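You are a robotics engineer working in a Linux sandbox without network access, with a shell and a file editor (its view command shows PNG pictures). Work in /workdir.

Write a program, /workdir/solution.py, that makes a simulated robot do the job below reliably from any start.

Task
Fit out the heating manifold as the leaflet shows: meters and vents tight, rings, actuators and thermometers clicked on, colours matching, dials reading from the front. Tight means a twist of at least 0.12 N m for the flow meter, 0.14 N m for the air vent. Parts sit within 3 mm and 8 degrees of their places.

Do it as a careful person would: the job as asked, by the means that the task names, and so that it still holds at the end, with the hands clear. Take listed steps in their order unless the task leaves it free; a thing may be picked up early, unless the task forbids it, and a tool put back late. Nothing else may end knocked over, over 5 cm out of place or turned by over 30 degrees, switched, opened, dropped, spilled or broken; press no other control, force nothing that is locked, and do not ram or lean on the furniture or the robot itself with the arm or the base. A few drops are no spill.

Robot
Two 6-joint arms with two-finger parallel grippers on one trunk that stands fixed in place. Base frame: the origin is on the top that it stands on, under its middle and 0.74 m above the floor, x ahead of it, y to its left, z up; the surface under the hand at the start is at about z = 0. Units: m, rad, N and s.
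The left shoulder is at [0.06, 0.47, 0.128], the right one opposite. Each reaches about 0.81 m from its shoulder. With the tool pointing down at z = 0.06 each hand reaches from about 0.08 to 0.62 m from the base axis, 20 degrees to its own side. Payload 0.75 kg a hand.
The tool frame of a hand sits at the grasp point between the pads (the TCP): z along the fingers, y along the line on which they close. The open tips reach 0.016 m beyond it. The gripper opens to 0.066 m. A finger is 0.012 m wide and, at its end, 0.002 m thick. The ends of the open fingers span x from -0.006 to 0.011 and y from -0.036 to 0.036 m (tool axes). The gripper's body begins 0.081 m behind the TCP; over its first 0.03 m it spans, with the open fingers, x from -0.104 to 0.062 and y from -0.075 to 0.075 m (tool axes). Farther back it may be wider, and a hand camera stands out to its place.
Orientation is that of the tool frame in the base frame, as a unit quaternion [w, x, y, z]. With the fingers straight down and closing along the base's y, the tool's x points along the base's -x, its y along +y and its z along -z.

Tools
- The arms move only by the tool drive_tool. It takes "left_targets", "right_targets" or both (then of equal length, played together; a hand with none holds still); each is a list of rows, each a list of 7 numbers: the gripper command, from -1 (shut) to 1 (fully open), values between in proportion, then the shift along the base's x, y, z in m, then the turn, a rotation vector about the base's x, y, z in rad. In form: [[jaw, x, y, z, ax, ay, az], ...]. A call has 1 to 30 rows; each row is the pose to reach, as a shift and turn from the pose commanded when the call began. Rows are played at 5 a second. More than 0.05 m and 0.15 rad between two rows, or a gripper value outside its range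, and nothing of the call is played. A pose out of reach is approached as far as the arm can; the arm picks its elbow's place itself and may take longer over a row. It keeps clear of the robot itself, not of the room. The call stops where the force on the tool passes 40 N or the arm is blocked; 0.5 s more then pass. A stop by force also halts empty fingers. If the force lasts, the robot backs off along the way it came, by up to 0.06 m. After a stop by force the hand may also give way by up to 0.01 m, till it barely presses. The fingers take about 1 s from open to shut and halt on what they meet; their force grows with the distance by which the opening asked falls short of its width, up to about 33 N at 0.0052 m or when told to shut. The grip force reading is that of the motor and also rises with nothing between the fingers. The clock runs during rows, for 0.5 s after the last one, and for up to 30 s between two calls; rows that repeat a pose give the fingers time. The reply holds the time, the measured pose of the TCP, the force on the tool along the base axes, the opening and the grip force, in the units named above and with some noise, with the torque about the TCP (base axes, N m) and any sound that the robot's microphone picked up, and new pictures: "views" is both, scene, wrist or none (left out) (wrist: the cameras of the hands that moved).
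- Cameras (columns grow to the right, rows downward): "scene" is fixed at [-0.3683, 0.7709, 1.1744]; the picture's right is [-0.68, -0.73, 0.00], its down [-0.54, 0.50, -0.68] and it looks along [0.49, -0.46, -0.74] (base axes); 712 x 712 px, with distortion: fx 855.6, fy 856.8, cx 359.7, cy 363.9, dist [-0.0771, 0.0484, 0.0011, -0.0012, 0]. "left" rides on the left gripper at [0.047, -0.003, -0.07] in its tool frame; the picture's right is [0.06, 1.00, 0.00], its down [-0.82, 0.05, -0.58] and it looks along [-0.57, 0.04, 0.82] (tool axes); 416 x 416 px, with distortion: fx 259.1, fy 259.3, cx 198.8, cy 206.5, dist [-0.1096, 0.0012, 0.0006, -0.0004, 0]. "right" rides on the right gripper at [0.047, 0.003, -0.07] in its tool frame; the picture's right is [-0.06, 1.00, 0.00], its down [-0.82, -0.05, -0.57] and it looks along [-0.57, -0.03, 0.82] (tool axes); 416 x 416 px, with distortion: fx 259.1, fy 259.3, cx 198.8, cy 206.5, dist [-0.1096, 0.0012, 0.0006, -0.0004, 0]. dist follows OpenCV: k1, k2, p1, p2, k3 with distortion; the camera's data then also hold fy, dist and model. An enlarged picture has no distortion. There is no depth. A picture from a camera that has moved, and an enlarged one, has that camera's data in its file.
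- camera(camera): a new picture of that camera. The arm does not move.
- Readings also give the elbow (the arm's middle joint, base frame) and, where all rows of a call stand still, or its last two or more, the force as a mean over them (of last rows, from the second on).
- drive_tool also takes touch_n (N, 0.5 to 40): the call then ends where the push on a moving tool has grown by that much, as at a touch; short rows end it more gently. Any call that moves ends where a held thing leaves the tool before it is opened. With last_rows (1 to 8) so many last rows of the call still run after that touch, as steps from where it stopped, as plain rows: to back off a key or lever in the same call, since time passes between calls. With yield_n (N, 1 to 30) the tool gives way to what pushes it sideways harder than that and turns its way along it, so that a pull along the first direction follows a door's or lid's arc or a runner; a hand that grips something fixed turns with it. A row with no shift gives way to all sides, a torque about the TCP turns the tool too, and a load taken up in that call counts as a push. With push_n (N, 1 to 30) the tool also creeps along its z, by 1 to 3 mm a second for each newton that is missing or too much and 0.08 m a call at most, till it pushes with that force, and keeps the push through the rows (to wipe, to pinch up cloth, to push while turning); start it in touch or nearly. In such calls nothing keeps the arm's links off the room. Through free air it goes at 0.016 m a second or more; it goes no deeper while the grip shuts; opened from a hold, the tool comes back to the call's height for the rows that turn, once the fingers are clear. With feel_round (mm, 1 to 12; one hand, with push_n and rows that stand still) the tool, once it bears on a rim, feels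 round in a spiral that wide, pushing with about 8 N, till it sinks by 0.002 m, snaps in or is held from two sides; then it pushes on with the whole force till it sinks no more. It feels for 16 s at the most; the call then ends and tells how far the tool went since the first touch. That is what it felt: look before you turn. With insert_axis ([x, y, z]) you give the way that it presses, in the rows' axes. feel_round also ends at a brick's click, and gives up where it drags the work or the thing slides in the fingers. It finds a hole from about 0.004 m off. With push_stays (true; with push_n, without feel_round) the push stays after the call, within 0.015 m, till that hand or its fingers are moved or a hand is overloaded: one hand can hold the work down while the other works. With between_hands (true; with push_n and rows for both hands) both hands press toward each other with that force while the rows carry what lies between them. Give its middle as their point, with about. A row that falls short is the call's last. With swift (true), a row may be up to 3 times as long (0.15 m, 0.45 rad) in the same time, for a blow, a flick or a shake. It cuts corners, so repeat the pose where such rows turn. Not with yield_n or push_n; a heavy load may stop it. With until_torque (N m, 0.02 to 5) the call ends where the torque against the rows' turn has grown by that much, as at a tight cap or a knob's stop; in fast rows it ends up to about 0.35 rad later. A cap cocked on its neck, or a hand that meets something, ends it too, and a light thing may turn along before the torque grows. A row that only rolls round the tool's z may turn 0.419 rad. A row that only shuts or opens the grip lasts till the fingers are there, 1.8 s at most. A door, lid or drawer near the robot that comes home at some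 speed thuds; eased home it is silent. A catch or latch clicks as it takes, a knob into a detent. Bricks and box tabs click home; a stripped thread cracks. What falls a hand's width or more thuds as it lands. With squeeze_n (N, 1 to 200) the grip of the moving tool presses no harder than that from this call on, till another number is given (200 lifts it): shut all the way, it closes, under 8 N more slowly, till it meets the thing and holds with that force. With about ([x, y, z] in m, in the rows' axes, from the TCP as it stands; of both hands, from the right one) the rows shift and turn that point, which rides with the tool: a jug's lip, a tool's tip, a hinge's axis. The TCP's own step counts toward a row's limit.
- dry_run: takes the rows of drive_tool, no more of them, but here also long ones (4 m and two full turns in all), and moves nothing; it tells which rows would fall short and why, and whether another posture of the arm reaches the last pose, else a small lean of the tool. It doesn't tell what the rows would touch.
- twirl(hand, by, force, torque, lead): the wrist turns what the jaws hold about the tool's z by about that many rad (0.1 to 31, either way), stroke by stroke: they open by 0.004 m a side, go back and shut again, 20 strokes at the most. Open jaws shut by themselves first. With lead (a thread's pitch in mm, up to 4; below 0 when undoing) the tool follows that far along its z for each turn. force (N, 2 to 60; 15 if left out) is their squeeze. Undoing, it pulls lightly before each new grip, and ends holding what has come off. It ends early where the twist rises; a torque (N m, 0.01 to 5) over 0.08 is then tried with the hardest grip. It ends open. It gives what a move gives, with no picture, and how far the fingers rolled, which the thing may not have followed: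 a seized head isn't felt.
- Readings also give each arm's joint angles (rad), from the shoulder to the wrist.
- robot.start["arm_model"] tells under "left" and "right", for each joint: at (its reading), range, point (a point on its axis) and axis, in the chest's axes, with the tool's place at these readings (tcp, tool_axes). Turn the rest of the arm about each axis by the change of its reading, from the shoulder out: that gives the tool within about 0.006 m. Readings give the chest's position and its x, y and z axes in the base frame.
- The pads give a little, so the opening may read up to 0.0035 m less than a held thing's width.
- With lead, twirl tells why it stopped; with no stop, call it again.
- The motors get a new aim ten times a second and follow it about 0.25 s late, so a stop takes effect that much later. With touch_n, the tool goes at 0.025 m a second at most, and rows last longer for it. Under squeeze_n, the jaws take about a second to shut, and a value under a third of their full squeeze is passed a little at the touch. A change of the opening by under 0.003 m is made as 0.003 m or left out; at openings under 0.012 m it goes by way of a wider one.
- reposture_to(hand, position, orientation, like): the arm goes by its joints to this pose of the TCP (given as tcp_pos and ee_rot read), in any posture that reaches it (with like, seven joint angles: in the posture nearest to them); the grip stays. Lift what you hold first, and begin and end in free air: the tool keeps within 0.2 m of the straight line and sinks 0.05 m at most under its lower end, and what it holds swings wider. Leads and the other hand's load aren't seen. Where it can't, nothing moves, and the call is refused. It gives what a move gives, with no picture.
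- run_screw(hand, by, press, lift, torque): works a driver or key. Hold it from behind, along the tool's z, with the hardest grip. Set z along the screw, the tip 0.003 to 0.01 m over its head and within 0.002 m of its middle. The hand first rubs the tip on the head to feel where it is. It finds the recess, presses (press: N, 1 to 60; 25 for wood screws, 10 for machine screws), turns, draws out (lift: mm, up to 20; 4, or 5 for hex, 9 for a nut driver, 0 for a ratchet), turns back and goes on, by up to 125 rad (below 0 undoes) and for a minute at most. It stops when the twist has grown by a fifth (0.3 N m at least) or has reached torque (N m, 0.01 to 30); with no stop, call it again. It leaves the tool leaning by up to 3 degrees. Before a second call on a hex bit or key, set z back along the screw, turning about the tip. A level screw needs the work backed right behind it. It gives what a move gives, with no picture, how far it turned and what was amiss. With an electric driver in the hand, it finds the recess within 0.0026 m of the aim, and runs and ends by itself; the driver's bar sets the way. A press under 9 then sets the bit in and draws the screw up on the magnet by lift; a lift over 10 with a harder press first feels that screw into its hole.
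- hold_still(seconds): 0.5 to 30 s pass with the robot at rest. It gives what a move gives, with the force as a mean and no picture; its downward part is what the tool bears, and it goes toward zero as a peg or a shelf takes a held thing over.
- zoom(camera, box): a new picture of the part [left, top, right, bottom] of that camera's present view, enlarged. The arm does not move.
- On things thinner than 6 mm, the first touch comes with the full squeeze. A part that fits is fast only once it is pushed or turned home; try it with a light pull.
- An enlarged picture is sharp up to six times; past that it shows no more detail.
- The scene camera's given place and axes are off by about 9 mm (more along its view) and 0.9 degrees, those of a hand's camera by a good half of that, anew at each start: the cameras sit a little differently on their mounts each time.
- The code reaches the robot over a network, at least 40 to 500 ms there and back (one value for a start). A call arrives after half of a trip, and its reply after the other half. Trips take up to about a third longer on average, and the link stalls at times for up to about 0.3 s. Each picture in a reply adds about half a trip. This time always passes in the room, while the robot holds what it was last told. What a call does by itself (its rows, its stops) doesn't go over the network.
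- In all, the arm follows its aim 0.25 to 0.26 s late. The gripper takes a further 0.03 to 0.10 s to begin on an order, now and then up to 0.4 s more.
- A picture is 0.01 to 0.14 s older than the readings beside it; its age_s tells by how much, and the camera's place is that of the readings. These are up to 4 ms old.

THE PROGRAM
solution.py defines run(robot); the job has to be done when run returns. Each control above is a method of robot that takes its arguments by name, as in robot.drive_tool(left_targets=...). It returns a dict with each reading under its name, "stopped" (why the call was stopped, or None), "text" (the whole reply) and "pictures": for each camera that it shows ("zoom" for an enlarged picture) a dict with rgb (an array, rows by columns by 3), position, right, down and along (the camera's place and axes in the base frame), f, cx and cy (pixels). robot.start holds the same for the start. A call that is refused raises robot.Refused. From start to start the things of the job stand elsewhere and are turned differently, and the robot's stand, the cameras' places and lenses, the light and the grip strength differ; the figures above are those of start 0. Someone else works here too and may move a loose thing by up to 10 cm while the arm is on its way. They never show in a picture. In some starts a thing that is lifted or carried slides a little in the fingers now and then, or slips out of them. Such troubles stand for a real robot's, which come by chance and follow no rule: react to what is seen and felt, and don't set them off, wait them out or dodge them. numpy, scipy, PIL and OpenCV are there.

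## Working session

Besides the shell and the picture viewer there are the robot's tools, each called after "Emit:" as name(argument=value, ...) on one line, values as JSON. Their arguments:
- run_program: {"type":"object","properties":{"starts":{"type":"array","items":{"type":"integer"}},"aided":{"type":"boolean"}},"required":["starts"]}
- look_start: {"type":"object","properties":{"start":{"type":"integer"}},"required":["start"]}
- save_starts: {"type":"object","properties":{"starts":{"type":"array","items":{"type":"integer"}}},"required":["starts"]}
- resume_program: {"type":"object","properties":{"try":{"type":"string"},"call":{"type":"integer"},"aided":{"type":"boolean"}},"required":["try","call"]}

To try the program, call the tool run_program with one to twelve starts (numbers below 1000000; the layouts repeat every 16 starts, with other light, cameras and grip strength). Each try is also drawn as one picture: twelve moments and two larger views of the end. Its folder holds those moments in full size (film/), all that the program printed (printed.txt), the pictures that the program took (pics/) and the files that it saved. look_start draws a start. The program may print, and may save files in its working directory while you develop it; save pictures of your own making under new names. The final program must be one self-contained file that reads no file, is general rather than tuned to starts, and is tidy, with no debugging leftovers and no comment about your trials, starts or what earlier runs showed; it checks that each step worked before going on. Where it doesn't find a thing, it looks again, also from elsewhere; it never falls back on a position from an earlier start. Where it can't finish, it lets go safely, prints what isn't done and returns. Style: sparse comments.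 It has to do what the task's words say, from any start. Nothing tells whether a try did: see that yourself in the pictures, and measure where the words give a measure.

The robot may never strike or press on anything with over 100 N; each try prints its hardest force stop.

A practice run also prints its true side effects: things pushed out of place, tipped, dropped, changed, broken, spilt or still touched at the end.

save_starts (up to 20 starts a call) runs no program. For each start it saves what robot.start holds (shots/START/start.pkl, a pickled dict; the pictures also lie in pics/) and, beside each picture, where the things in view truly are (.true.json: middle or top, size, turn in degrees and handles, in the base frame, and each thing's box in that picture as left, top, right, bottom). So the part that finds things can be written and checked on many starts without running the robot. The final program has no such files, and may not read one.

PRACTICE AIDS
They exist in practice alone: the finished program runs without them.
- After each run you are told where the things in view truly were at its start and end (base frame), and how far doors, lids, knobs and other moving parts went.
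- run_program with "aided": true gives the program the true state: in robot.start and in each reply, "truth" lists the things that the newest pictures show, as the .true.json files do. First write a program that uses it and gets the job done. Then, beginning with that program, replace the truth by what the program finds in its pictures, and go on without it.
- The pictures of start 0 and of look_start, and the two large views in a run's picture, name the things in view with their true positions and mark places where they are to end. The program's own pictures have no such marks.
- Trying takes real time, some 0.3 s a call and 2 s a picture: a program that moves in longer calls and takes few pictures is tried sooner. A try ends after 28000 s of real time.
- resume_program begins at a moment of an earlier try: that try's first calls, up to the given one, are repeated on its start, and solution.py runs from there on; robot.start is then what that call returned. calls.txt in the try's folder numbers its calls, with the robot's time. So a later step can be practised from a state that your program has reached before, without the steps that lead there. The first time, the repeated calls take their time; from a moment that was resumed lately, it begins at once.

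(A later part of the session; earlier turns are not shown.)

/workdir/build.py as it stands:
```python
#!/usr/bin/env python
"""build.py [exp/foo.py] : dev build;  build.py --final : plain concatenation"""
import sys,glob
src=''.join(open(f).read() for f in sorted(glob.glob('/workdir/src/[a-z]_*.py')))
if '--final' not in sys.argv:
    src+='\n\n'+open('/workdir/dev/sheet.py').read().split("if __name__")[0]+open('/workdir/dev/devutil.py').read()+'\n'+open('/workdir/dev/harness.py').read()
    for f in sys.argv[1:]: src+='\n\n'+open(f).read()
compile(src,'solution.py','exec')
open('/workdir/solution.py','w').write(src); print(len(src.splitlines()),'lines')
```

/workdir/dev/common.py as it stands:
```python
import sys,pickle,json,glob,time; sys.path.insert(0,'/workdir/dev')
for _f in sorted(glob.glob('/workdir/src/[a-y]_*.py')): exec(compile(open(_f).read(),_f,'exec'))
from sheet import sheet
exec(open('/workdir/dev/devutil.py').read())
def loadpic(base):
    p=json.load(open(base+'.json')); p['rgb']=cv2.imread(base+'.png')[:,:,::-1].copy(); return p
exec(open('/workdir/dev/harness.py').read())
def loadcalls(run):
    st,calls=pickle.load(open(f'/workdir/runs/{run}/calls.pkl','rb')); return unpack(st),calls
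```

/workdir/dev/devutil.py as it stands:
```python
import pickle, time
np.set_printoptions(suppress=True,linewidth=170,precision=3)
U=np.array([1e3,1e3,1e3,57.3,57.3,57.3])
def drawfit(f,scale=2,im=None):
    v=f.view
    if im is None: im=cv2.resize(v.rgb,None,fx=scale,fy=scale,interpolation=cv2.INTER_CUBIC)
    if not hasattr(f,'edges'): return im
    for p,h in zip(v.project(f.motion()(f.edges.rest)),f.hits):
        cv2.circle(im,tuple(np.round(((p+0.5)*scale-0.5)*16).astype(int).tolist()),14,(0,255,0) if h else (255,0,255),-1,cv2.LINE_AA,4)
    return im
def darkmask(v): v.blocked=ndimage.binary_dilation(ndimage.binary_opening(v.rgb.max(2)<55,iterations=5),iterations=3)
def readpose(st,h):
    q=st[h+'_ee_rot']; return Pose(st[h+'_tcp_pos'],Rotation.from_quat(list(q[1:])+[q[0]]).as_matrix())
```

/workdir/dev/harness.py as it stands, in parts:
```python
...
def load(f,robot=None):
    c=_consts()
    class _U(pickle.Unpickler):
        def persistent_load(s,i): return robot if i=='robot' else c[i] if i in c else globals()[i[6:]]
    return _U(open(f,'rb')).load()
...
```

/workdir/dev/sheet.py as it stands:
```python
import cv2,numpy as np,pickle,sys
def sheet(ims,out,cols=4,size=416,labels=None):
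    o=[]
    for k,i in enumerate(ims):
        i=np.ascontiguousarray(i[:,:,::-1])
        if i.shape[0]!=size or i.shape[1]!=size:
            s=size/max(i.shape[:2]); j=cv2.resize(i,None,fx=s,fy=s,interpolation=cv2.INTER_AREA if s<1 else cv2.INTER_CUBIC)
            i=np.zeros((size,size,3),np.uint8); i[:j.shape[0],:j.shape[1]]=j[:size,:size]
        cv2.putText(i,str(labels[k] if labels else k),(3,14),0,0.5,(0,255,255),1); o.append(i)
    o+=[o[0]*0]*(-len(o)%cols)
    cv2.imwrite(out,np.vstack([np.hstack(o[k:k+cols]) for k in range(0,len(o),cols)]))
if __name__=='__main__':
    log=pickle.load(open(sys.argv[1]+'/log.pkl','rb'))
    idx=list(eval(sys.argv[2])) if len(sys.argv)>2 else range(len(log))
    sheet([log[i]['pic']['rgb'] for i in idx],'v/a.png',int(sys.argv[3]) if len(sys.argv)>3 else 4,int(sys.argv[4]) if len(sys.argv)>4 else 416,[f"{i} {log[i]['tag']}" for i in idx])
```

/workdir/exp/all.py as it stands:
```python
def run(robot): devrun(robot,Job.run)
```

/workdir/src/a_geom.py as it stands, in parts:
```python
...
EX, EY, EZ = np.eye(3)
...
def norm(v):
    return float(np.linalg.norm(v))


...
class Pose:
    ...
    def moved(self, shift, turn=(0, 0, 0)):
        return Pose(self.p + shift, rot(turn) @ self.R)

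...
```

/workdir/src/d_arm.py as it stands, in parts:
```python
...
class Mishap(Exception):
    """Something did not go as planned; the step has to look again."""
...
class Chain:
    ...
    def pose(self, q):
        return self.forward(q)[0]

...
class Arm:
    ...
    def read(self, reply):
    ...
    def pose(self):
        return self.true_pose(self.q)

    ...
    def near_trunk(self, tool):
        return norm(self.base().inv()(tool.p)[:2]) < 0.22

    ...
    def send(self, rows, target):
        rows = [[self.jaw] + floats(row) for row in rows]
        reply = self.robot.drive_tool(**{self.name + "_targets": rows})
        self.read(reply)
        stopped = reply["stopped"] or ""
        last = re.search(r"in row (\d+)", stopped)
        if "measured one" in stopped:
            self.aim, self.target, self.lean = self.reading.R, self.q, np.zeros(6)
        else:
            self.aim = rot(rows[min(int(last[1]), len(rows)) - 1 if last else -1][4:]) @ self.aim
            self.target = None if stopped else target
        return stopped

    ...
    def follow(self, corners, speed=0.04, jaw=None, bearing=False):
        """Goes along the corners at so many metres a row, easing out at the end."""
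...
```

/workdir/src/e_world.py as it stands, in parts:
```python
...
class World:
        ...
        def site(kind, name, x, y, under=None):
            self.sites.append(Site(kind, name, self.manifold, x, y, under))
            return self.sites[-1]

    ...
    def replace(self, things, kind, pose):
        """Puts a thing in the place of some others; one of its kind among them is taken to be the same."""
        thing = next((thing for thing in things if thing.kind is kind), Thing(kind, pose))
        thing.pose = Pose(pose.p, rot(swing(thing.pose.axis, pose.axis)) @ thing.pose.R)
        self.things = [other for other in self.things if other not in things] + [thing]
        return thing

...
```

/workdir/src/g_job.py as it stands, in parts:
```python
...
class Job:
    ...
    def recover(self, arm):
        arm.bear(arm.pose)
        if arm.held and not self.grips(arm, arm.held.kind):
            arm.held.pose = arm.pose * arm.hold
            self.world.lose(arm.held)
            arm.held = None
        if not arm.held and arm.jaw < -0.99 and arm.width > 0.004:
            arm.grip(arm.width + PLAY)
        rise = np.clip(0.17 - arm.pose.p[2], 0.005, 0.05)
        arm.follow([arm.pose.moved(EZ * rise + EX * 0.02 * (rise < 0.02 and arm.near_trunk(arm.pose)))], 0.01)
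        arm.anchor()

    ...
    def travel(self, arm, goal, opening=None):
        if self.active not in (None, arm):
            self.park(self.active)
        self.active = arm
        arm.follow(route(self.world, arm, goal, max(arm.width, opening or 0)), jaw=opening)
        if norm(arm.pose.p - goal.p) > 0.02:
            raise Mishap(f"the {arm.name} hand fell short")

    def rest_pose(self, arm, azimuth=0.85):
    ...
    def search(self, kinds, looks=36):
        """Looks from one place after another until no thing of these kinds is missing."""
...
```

```bash
cd /workdir; export OMP_NUM_THREADS=1 OPENBLAS_NUM_THREADS=1; cat > dev/m3.py <<'EOF'
import pickle,glob,re,collections
for f in sorted(glob.glob('/workdir/runs/0[234][0-9]_*/calls.pkl')):
    try: s,calls=pickle.load(open(f,'rb'))
    except Exception as e: continue
    for n,name,kw,r in calls:
        if name=='drive_tool' and isinstance(r,dict) and 'out of reach' in r['text']:
            l=[l for l in r['text'].split('\n') if 'out of reach' in l or 'stopped' in l]
            print(f[14:-10],n,len(list(kw.values())[0]),r['stopped'],l[0][:260], [k for k in r if k not in ('t','text','stopped') and not k.startswith(('left_','right_','chest'))])
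EOF
python dev/m3.py | tail -50; ls runs/041_start2003; grep -c . runs/041_start2003/calls.txt; grep -n "out of reach" runs/04[1-6]*/calls.txt runs/04[3-6]*/printed.txt | head
```

```text
029_start30 1733 5 None right hand out of reach, approached as far as the arm can: row 1 (row 1: the arm would meet the robot's body; short by 0.006 m and 0.017 rad) ['right hand out of reach, approached as far as the arm can', "right joints allow a turn about the tool's z of", 'truth']
029_start30 1734 5 None right hand out of reach, approached as far as the arm can: row 1 (row 1: the arm would meet the robot's body; short by 0.005 m and 0.0 rad) ['right hand out of reach, approached as far as the arm can', "right joints allow a turn about the tool's z of", 'truth']
029_start30 1735 8 None right hand out of reach, approached as far as the arm can: row 2 (row 2: the arm would meet the robot's body; short by 0.005 m and 0.0 rad) ['right hand out of reach, approached as far as the arm can', "right joints allow a turn about the tool's z of", 'truth']
029_start30 1736 6 None right hand out of reach, approached as far as the arm can: row 1 (row 1: the arm would meet the robot's body; short by 0.006 m and 0.0 rad) ['right hand out of reach, approached as far as the arm can', "right joints allow a turn about the tool's z of", 'truth']
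029_start30 1737 6 None right hand out of reach, approached as far as the arm can: row 1 (row 1: the arm would meet the robot's body; short by 0.005 m and 0.0 rad) ['right hand out of reach, approached as far as the arm can', "right joints allow a turn about the tool's z of", 'truth']
029_start30 1738 6 None right hand out of reach, approached as far as the arm can: row 1 (row 1: the arm would meet the robot's body; short by 0.005 m and 0.0 rad) ['right hand out of reach, approached as far as the arm can', "right joints allow a turn about the tool's z of", 'truth']
029_start30 1746 5 None right hand out of reach, approached as far as the arm can: row 2 (row 2: the arm would meet the robot's body; short by 0.009 m and 0.0 rad) ['right hand out of reach, approached as far as the arm can', "right joints allow a turn about the tool's z of", 'truth']
029_start30 1747 8 None right hand out of reach, approached as far as the arm can: row 4 (row 4: the arm would meet the robot's body; short by 0.005 m and 0.0 rad) ['right hand out of reach, approached as far as the arm can', "right joints allow a turn about the tool's z of", 'truth']
029_start30 1748 5 None right hand out of reach, approached as far as the arm can: row 1 (row 1: the arm would meet the robot's body; short by 0.005 m and 0.0 rad) ['right hand out of reach, approached as far as the arm can', "right joints allow a turn about the tool's z of", 'truth']
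029_start30 1749 5 None right hand out of reach, approached as far as the arm can: row 1 (row 1: the arm would meet the robot's body; short by 0.005 m and 0.0 rad) ['right hand out of reach, approached as far as the arm can', "right joints allow a turn about the tool's z of", 'truth']
029_start30 1750 7 None right hand out of reach, approached as far as the arm can: row 2 (row 2: the arm would meet the robot's body; short by 0.007 m and 0.0 rad) ['right hand out of reach, approached as far as the arm can', "right joints allow a turn about the tool's z of", 'truth']
029_start30 1751 6 None right hand out of reach, approached as far as the arm can: row 1 (row 1: the arm would meet the robot's body; short by 0.005 m and 0.0 rad) ['right hand out of reach, approached as far as the arm can', "right joints allow a turn about the tool's z of", 'truth']
029_start30 1752 6 None right hand out of reach, approached as far as the arm can: row 1 (row 1: the arm would meet the robot's body; short by 0.005 m and 0.0 rad) ['right hand out of reach, approached as far as the arm can', "right joints allow a turn about the tool's z of", 'truth']
029_start30 1753 6 None right hand out of reach, approached as far as the arm can: row 1 (row 1: the arm would meet the robot's body; short by 0.005 m and 0.0 rad) ['right hand out of reach, approached as far as the arm can', "right joints allow a turn about the tool's z of", 'truth']
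029_start30 1760 5 None right hand out of reach, approached as far as the arm can: row 2 (row 2: the arm would meet the robot's body; short by 0.012 m and 0.0 rad) ['right hand out of reach, approached as far as the arm can', "right joints allow a turn about the tool's z of", 'truth']
029_start30 1761 8 None right hand out of reach, approached as far as the arm can: row 5 (row 5: the arm would meet the robot's body; short by 0.008 m and 0.0 rad) ['right hand out of reach, approached as far as the arm can', "right joints allow a turn about the tool's z of", 'truth']
029_start30 1762 5 None right hand out of reach, approached as far as the arm can: row 1 (row 1: the arm would meet the robot's body; short by 0.005 m and 0.0 rad) ['right hand out of reach, approached as far as the arm can', "right joints allow a turn about the tool's z of", 'truth']
029_start30 1763 5 None right hand out of reach, approached as far as the arm can: row 1 (row 1: the arm would meet the robot's body; short by 0.005 m and 0.0 rad) ['right hand out of reach, approached as far as the arm can', "right joints allow a turn about the tool's z of", 'truth']
029_start30 1764 7 None right hand out of reach, approached as far as the arm can: row 2 (row 2: the arm would meet the robot's body; short by 0.006 m and 0.0 rad) ['right hand out of reach, approached as far as the arm can', "right joints allow a turn about the tool's z of", 'truth']
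029_start30 1765 6 None right hand out of reach, approached as far as the arm can: row 1 (row 1: the arm would meet the robot's body; short by 0.005 m and 0.0 rad) ['right hand out of reach, approached as far as the arm can', "right joints allow a turn about the tool's z of", 'truth']
029_start30 1766 6 None right hand out of reach, approached as far as the arm can: row 1 (row 1: the arm would meet the robot's body; short by 0.005 m and 0.0 rad) ['right hand out of reach, approached as far as the arm can', "right joints allow a turn about the tool's z of", 'truth']
029_start30 1767 6 None right hand out of reach, approached as far as the arm can: row 1 (row 1: the arm would meet the robot's body; short by 0.005 m and 0.0 rad) ['right hand out of reach, approached as far as the arm can', "right joints allow a turn about the tool's z of", 'truth']
029_start30 1774 5 None right hand out of reach, approached as far as the arm can: row 2 (row 2: the arm would meet the robot's body; short by 0.011 m and 0.0 rad) ['right hand out of reach, approached as far as the arm can', "right joints allow a turn about the tool's z of", 'truth']
029_start30 1775 8 None right hand out of reach, approached as far as the arm can: row 5 (row 5: the arm would meet the robot's body; short by 0.008 m and 0.0 rad) ['right hand out of reach, approached as far as the arm can', "right joints allow a turn about the tool's z of", 'truth']
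029_start30 1776 5 None right hand out of reach, approached as far as the arm can: row 1 (row 1: the arm would meet the robot's body; short by 0.005 m and 0.0 rad) ['right hand out of reach, approached as far as the arm can', "right joints allow a turn about the tool's z of", 'truth']
029_start30 1777 5 None right hand out of reach, approached as far as the arm can: row 1 (row 1: the arm would meet the robot's body; short by 0.005 m and 0.0 rad) ['right hand out of reach, approached as far as the arm can', "right joints allow a turn about the tool's z of", 'truth']
029_start30 1778 7 None right hand out of reach, approached as far as the arm can: row 2 (row 2: the arm would meet the robot's body; short by 0.006 m and 0.0 rad) ['right hand out of reach, approached as far as the arm can', "right joints allow a turn about the tool's z of", 'truth']
029_start30 1779 6 None right hand out of reach, approached as far as the arm can: row 1 (row 1: the arm would meet the robot's body; short by 0.005 m and 0.0 rad) ['right hand out of reach, approached as far as the arm can', "right joints allow a turn about the tool's z of", 'truth']
029_start30 1780 5 None right hand out of reach, approached as far as the arm can: row 1 (row 1: the arm would meet the robot's body; short by 0.006 m and 0.0 rad) ['right hand out of reach, approached as far as the arm can', "right joints allow a turn about the tool's z of", 'truth']
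029_start30 1781 5 None right hand out of reach, approached as far as the arm can: row 1 (row 1: the arm would meet the robot's body; short by 0.006 m and 0.0 rad) ['right hand out of reach, approached as far as the arm can', "right joints allow a turn about the tool's z of", 'truth']
029_start30 1787 5 None right hand out of reach, approached as far as the arm can: row 2 (row 2: the arm would meet the robot's body; short by 0.01 m and 0.0 rad) ['right hand out of reach, approached as far as the arm can', "right joints allow a turn about the tool's z of", 'truth']
029_start30 1788 8 None right hand out of reach, approached as far as the arm can: row 4 (row 4: the arm would meet the robot's body; short by 0.007 m and 0.0 rad) ['right hand out of reach, approached as far as the arm can', "right joints allow a turn about the tool's z of", 'truth']
029_start30 1789 5 None right hand out of reach, approached as far as the arm can: row 1 (row 1: the arm would meet the robot's body; short by 0.006 m and 0.0 rad) ['right hand out of reach, approached as far as the arm can', "right joints allow a turn about the tool's z of", 'truth']
029_start30 1790 5 None right hand out of reach, approached as far as the arm can: row 1 (row 1: the arm would meet the robot's body; short by 0.006 m and 0.0 rad) ['right hand out of reach, approached as far as the arm can', "right joints allow a turn about the tool's z of", 'truth']
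029_start30 1791 8 None right hand out of reach, approached as far as the arm can: row 2 (row 2: the arm would meet the robot's body; short by 0.005 m and 0.0 rad) ['right hand out of reach, approached as far as the arm can', "right joints allow a turn about the tool's z of", 'truth']
029_start30 1792 6 None right hand out of reach, approached as far as the arm can: row 1 (row 1: the arm would meet the robot's body; short by 0.006 m and 0.0 rad) ['right hand out of reach, approached as far as the arm can', "right joints allow a turn about the tool's z of", 'truth']
029_start30 1793 6 None right hand out of reach, approached as far as the arm can: row 1 (row 1: the arm would meet the robot's body; short by 0.005 m and 0.0 rad) ['right hand out of reach, approached as far as the arm can', "right joints allow a turn about the tool's z of", 'truth']
029_start30 1794 6 None right hand out of reach, approached as far as the arm can: row 1 (row 1: the arm would meet the robot's body; short by 0.006 m and 0.0 rad) ['right hand out of reach, approached as far as the arm can', "right joints allow a turn about the tool's z of", 'truth']
029_start30 1802 5 None right hand out of reach, approached as far as the arm can: row 2 (row 2: the arm would meet the robot's body; short by 0.012 m and 0.017 rad) ['right hand out of reach, approached as far as the arm can', "right joints allow a turn about the tool's z of", 'truth']
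029_start30 1803 8 None right hand out of reach, approached as far as the arm can: row 4 (row 4: the arm would meet the robot's body; short by 0.004 m and 0.0 rad) ['right hand out of reach, approached as far as the arm can', "right joints allow a turn about the tool's z of", 'truth']
029_start30 1804 5 None right hand out of reach, approached as far as the arm can: row 1 (row 1: the arm would meet the robot's body; short by 0.006 m and 0.0 rad) ['right hand out of reach, approached as far as the arm can', "right joints allow a turn about the tool's z of", 'truth']
029_start30 1805 5 None right hand out of reach, approached as far as the arm can: row 1 (row 1: the arm would meet the robot's body; short by 0.006 m and 0.0 rad) ['right hand out of reach, approached as far as the arm can', "right joints allow a turn about the tool's z of", 'truth']
029_start30 1806 8 None right hand out of reach, approached as far as the arm can: row 2 (row 2: the arm would meet the robot's body; short by 0.004 m and 0.0 rad) ['right hand out of reach, approached as far as the arm can', "right joints allow a turn about the tool's z of", 'truth']
029_start30 1807 6 None right hand out of reach, approached as far as the arm can: row 1 (row 1: the arm would meet the robot's body; short by 0.005 m and 0.0 rad) ['right hand out of reach, approached as far as the arm can', "right joints allow a turn about the tool's z of", 'truth']
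029_start30 1808 6 None right hand out of reach, approached as far as the arm can: row 1 (row 1: the arm would meet the robot's body; short by 0.005 m and 0.0 rad) ['right hand out of reach, approached as far as the arm can', "right joints allow a turn about the tool's z of", 'truth']
029_start30 1809 6 None right hand out of reach, approached as far as the arm can: row 1 (row 1: the arm would meet the robot's body; short by 0.005 m and 0.0 rad) ['right hand out of reach, approached as far as the arm can', "right joints allow a turn about the tool's z of", 'truth']
037_start1041 129 12 None left hand out of reach, approached as far as the arm can: row 8 (row 8: the arm would meet the robot's body; short by 0.005 m and 0.07 rad) ['left hand out of reach, approached as far as the arm can', "left joints allow a turn about the tool's z of"]
037_start1073 117 12 None left hand out of reach, approached as far as the arm can: row 8 (row 8: the arm would meet the robot's body; short by 0.004 m and 0.07 rad) ['left hand out of reach, approached as far as the arm can', "left joints allow a turn about the tool's z of"]
037_start1105 96 12 None left hand out of reach, approached as far as the arm can: row 8 (row 8: the arm would meet the robot's body; short by 0.004 m and 0.07 rad) ['left hand out of reach, approached as far as the arm can', "left joints allow a turn about the tool's z of"]
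037_start1121 99 12 None left hand out of reach, approached as far as the arm can: row 8 (row 8: the arm would meet the robot's body; short by 0.005 m and 0.07 rad) ['left hand out of reach, approached as far as the arm can', "left joints allow a turn about the tool's z of"]
calls.txt
film
film.png
pics
printed.txt
solution.py
2608
runs/044_start2003/printed.txt:3:t: 1304.4 | left_tcp_pos: [0.2214, -0.1213, 0.1618] | left_ee_rot: [0.106, 0.618, 0.776, -0.075] | left_ft_force: [-0.7, 3.5, 0.4] | left_ft_torque: [-0.1, -0.01, -0.11] | left_gripper_width: 0.0267 | left_finger_force: 32.8 | left_joint angles: [1.306, 0.976, 0.0, 0.229, -0.003, 1.679, -0.042] | left_elbow: [0.1342, 0.1979, 0.2469] | left hand out of reach, approached as far as the arm can: row 11 (row 11: the arm is stretched; short by 0.009 m and 0.017 rad) | left joints allow a turn about the tool's z of: [2.967, -2.967]
```

```bash
cd /workdir; export OMP_NUM_THREADS=1 OPENBLAS_NUM_THREADS=1; dev/lg 037_start1041 120 140; cat > dev/m4.py <<'EOF'
exec(open('/workdir/dev/common.py').read())
st,calls=loadcalls('037_start1041')
for n,name,kw,r in calls[126:132]:
    print(n,name,r.get('t'),r.get('left_tcp_pos'),r.get('left_ee_rot'))
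    if n==129: print(np.round(kw['left_targets'],3))
EOF
python dev/m4.py; cat runs/044_start2003/printed.txt | cut -c1-700
```

```text
[120 262s]    permits True cramp -361.0 R [141.8  61.8  19.5] yaw 45 tilt 0 q [1.41 0.72 1.16 0.06 1.27 0.64] every row is in reach
[121 262s]    permits False cramp 6.5 L [197.9 472.6  18.7] yaw 0 tilt 11 q [ 0.04 -0.31  2.7  -0.03  0.96  0.06] left hand would fall short: row 14 (row 14: the arm
[122 262s]    permits False cramp 4.0 L [200.7 475.7  17.8] yaw 15 tilt 26 q [-0.08 -0.09  2.56  0.05  1.12  0.16] left hand would fall short: row 12, 13, 14 (row 12
[123 262s]    permits True cramp -3.0 L [198.2 477.9  19.5] yaw 210 tilt 50 q [-0.27  0.23  2.4   0.15  1.39 -2.98] left hand would fall short: row 9, 10, 11, 12, 13
[124 262s]    permits True cramp 0.8 L [196.7 477.   20.5] yaw 210 tilt 40 q [-0.24  0.08  2.48  0.14  1.28 -2.95] left hand would fall short: row 9, 10, 11, 12, 13,
[125 262s]    permits False cramp 11.0 L [197.6 470.3  18.7] yaw 345 tilt 11 q [ 0.12 -0.31  2.7  -0.07  0.96 -0.09] left hand would fall short: row 12, 13, 14 (row 
[126 262s]    permits False cramp 13.2 L [197.6 474.9  18.7] yaw 15 tilt 11 q [-0.03 -0.32  2.7   0.02  0.96  0.22] left hand would fall short: row 12, 13, 14 (row 1
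[126 262s] choose lock collar@[189.1 472.6  -0.8] tilt 0 L [196.7 477.   20.5] yaw 210 tilt 40 q [-0.24  0.08  2.48  0.14  1.28 -2.95]
[132 276s]    permits False cramp 1.9 L [196.  474.5  20.6] yaw 210 tilt 40 q [-0.23  0.08  2.48  0.15  1.27 -2.94] left hand would fall short: row 10, 11, 12, 13, 1
[132 276s] -- fetch
[133 276s]    permits True cramp -361.0 R [141.8  61.8  19.5] yaw 45 tilt 0 q [1.41 0.72 1.16 0.06 1.27 0.64] every row is in reach
[134 276s]    permits False cramp 7.5 L [197.2 470.1  18.8] yaw 0 tilt 11 q [ 0.06 -0.31  2.7  -0.02  0.96  0.08] left hand would fall short: row 14 (row 14: the arm
[135 276s]    permits False cramp 5.1 L [200.  473.2  17.8] yaw 15 tilt 26 q [-0.07 -0.09  2.57  0.05  1.12  0.16] left hand would fall short: row 12, 13, 14 (row 12
[136 276s]    permits False cramp -1.8 L [197.6 475.4  19.6] yaw 210 tilt 50 q [-0.26  0.22  2.4   0.16  1.38 -2.98] left hand would fall short: row 11, 12, 13, 14 (
[137 276s]    permits False cramp 1.9 L [196.  474.5  20.6] yaw 210 tilt 40 q [-0.23  0.08  2.48  0.15  1.27 -2.94] left hand would fall short: row 10, 11, 12, 13, 1
[138 276s]    permits True cramp 1.8 L [200.  467.   17.8] yaw 345 tilt 26 q [ 0.17 -0.08  2.56 -0.09  1.12 -0.04] every row is in reach
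[139 276s]    permits False cramp 10.9 L [196.9 467.8  18.8] yaw 345 tilt 11 q [ 0.13 -0.31  2.7  -0.07  0.96 -0.08] left hand would fall short: row 14 (row 14: the 
[140 276s]    permits False cramp 14.2 L [196.9 472.4  18.8] yaw 15 tilt 11 q [-0.01 -0.32  2.7   0.02  0.96  0.23] left hand would fall short: row 12, 13, 14 (row 1
[140 276s] choose lock collar@[188.4 470.1  -0.7] tilt 0 L [200.  467.   17.8] yaw 345 tilt 26 q [ 0.17 -0.08  2.56 -0.09  1.12 -0.04]
127 drive_tool 268.2 [0.2349, 0.6735, 0.249] [-0.01, -0.427, 0.904, 0.017]
128 drive_tool 273.2 [0.2222, 0.5174, 0.1419] [-0.022, 0.686, 0.687, -0.238]
129 drive_tool 275.5 [0.1891, 0.4792, 0.1017] [0.052, 0.895, 0.299, -0.326]
[[ 0.485 -0.004 -0.006 -0.006 -0.052 -0.009 -0.113]
 [ 0.485 -0.008 -0.012 -0.011 -0.107 -0.017 -0.226]
 [ 0.485 -0.012 -0.018 -0.017 -0.163 -0.026 -0.337]
 [ 0.485 -0.017 -0.023 -0.022 -0.222 -0.034 -0.447]
 [ 0.485 -0.021 -0.028 -0.028 -0.282 -0.042 -0.556]
 [ 0.485 -0.026 -0.033 -0.033 -0.345 -0.051 -0.664]
 [ 0.485 -0.031 -0.037 -0.039 -0.411 -0.059 -0.77 ]
 [ 0.485 -0.036 -0.041 -0.045 -0.477 -0.068 -0.876]
 [ 0.485 -0.037 -0.042 -0.071 -0.49  -0.07  -0.895]
 [ 0.485 -0.037 -0.042 -0.087 -0.492 -0.071 -0.895]
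 [ 0.485 -0.038 -0.042 -0.095 -0.493 -0.071 -0.896]
 [ 0.485 -0.038 -0.042 -0.099 -0.494 -0.071 -0.896]]
130 camera None None None
131 camera None None None
132 dry_run None None None
t: 1301.2 | left_tcp_pos: [0.0904, 0.0856, 0.0654] | left_ee_rot: [0.092, 0.518, 0.849, -0.043] | left_ft_force: [-0.6, 0.0, -5.7] | left_ft_torque: [-0.11, -0.03, 0.05] | left_gripper_width: 0.0267 | left_finger_force: 33.3 | left_joint angles: [1.548, 0.122, 0.0, 2.002, -0.145, 0.852, 0.538] | left_elbow: [0.0619, 0.3738, 0.4191] | left joints allow a turn about the tool's z of: [3.491, -2.443]
every row is in reach
t: 1304.4 | left_tcp_pos: [0.2214, -0.1213, 0.1618] | left_ee_rot: [0.106, 0.618, 0.776, -0.075] | left_ft_force: [-0.7, 3.5, 0.4] | left_ft_torque: [-0.1, -0.01, -0.11] | left_gripper_width: 0.0267 | left_finger_force: 32.8 | left_joint angles: [1.306, 0.976, 0.0, 0.229, -0.003, 1.679, -0.042] | left_elbow: [0.1342, 0.1979, 0.2469] | left hand out of reach, approached as far as the arm can: row 11 (row 11: the arm is stretched; short by 0.009 m and 0.017 rad) | left joints allow a turn about the tool's z of: [2.967, -2.967]
```

```bash
cd /workdir; export OMP_NUM_THREADS=1 OPENBLAS_NUM_THREADS=1; python dev/m3.py | awk '{c[$1]++; if(c[$1]<=2) print}' | cut -c1-230; ls runs | wc -l
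```

```text
021_start0 101 7 None right hand out of reach, approached as far as the arm can: row 3 (row 3: joint 6 at its end (1 is at the shoulder); short by 0.001 m and 0.349 rad) ['right hand out of reach, approached as far as the arm can'
021_start0 102 7 None right hand out of reach, approached as far as the arm can: row 1 (row 1: joint 6 at its end (1 is at the shoulder); short by 0.001 m and 0.349 rad) ['right hand out of reach, approached as far as the arm can'
021_start11 103 7 None right hand out of reach, approached as far as the arm can: row 2 (row 2: joint 6 at its end (1 is at the shoulder); short by 0.001 m and 0.122 rad) ['right hand out of reach, approached as far as the arm can
021_start11 104 7 None right hand out of reach, approached as far as the arm can: row 1 (row 1: joint 6 at its end (1 is at the shoulder); short by 0.001 m and 0.349 rad) ['right hand out of reach, approached as far as the arm can
025_start11 105 20 None right hand out of reach, approached as far as the arm can: row 3 (row 3: joint 1 at its end (1 is at the shoulder); short by 0.012 m and 0.087 rad) ['right hand out of reach, approached as far as the arm ca
025_start11 106 8 None right hand out of reach, approached as far as the arm can: row 1 (row 1: joint 1 at its end (1 is at the shoulder); short by 0.017 m and 0.105 rad) ['right hand out of reach, approached as far as the arm can
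027_start1 872 3 None left hand out of reach, approached as far as the arm can: row 3 (row 3: the arm would meet the robot's body; short by 0.007 m and 0.0 rad) ['left hand out of reach, approached as far as the arm can', "left jo
027_start1 873 3 None left hand out of reach, approached as far as the arm can: row 1 (row 1: the arm would meet the robot's body; short by 0.003 m and 0.0 rad) ['left hand out of reach, approached as far as the arm can', "left jo
027_start14 1106 5 None right hand out of reach, approached as far as the arm can: row 2 (row 2: the arm would meet the robot's body; short by 0.007 m and 0.0 rad) ['right hand out of reach, approached as far as the arm can', "rig
027_start14 1107 8 None right hand out of reach, approached as far as the arm can: row 5 (row 5: the arm would meet the robot's body; short by 0.008 m and 0.0 rad) ['right hand out of reach, approached as far as the arm can', "rig
027_start2 1130 4 None left hand out of reach, approached as far as the arm can: row 2 (row 2: the arm would meet the robot's body; short by 0.003 m and 0.0 rad) ['left hand out of reach, approached as far as the arm can', "left j
027_start2 1132 2 None left hand out of reach, approached as far as the arm can: row 2 (row 2: the arm would meet the robot's body; short by 0.003 m and 0.0 rad) ['left hand out of reach, approached as far as the arm can', "left j
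027_start4 914 16 None left hand out of reach, approached as far as the arm can: row 15 (row 15: the arm would meet the robot's body; short by 0.009 m and 0.0 rad) ['left hand out of reach, approached as far as the arm can', "left
027_start4 917 4 None left hand out of reach, approached as far as the arm can: row 1 (row 1: the arm would meet the robot's body; short by 0.004 m and 0.017 rad) ['left hand out of reach, approached as far as the arm can', "left 
027_start5 891 3 None left hand out of reach, approached as far as the arm can: row 3 (row 3: the arm would meet the robot's body; short by 0.005 m and 0.0 rad) ['left hand out of reach, approached as far as the arm can', "left jo
027_start5 892 2 None left hand out of reach, approached as far as the arm can: row 1 (row 1: the arm would meet the robot's body; short by 0.004 m and 0.0 rad) ['left hand out of reach, approached as far as the arm can', "left jo
027_start9 957 4 None left hand out of reach, approached as far as the arm can: row 2 (row 2: the arm would meet the robot's body; short by 0.009 m and 0.017 rad) ['left hand out of reach, approached as far as the arm can', "left 
027_start9 958 5 None left hand out of reach, approached as far as the arm can: row 1 (row 1: the arm would meet the robot's body; short by 0.003 m and 0.0 rad) ['left hand out of reach, approached as far as the arm can', "left jo
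029_start28 1380 3 None right hand out of reach, approached as far as the arm can: row 2 (row 2: the arm would meet the robot's body; short by 0.007 m and 0.0 rad) ['right hand out of reach, approached as far as the arm can', "rig
029_start28 1381 20 None right hand out of reach, approached as far as the arm can: row 1 (row 1: the arm would meet the robot's body; short by 0.024 m and 0.052 rad) ['right hand out of reach, approached as far as the arm can', "
029_start30 1144 5 None right hand out of reach, approached as far as the arm can: row 2 (row 2: the arm would meet the robot's body; short by 0.009 m and 0.017 rad) ['right hand out of reach, approached as far as the arm can', "r
029_start30 1145 8 None right hand out of reach, approached as far as the arm can: row 5 (row 5: the arm would meet the robot's body; short by 0.006 m and 0.0 rad) ['right hand out of reach, approached as far as the arm can', "rig
037_start1041 129 12 None left hand out of reach, approached as far as the arm can: row 8 (row 8: the arm would meet the robot's body; short by 0.005 m and 0.07 rad) ['left hand out of reach, approached as far as the arm can', "le
037_start1073 117 12 None left hand out of reach, approached as far as the arm can: row 8 (row 8: the arm would meet the robot's body; short by 0.004 m and 0.07 rad) ['left hand out of reach, approached as far as the arm can', "le
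037_start1105 96 12 None left hand out of reach, approached as far as the arm can: row 8 (row 8: the arm would meet the robot's body; short by 0.004 m and 0.07 rad) ['left hand out of reach, approached as far as the arm can', "lef
037_start1121 99 12 None left hand out of reach, approached as far as the arm can: row 8 (row 8: the arm would meet the robot's body; short by 0.005 m and 0.07 rad) ['left hand out of reach, approached as far as the arm can', "lef
131
```

```bash
cd /workdir; python - <<'EOF'
def sub(f,a,b):
    s=open(f).read(); assert s.count(a)==1,(f,a,s.count(a)); open(f,'w').write(s.replace(a,b))
sub('src/g_job.py','''        if norm(arm.pose.p - goal.p) > 0.02:
            raise Mishap(f"the {arm.name} hand fell short")
''','')
sub('src/d_arm.py','''        stopped = reply["stopped"] or ""
''','''        short = re.search(r"out of reach\\D*(\\d+)", reply["text"])
        stopped = reply["stopped"] or (f"the {self.name} hand fell short in row {short[1]}" if short else "")
''')
sub('src/g_job.py','''        arm.follow([arm.pose.moved(EZ * rise + EX * 0.02 * (rise < 0.02 and arm.near_trunk(arm.pose)))], 0.01)
''','''        aside = 0.02 * (rise < 0.02 and arm.near_trunk(arm.pose))
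        arm.follow([arm.pose.moved((aside, 0, rise))], 0.01, bearing=True)
''')
EOF
grep -n "short" src/d_arm.py; python build.py exp/all.py; awk 'length>120' src/*.py
```

```text
258:        short = re.search(r"out of reach\D*(\d+)", reply["text"])
259:        stopped = reply["stopped"] or (f"the {self.name} hand fell short in row {short[1]}" if short else "")
358:        """A short move in which each joint that has to turn is taken through its dead band."""
2353 lines
```

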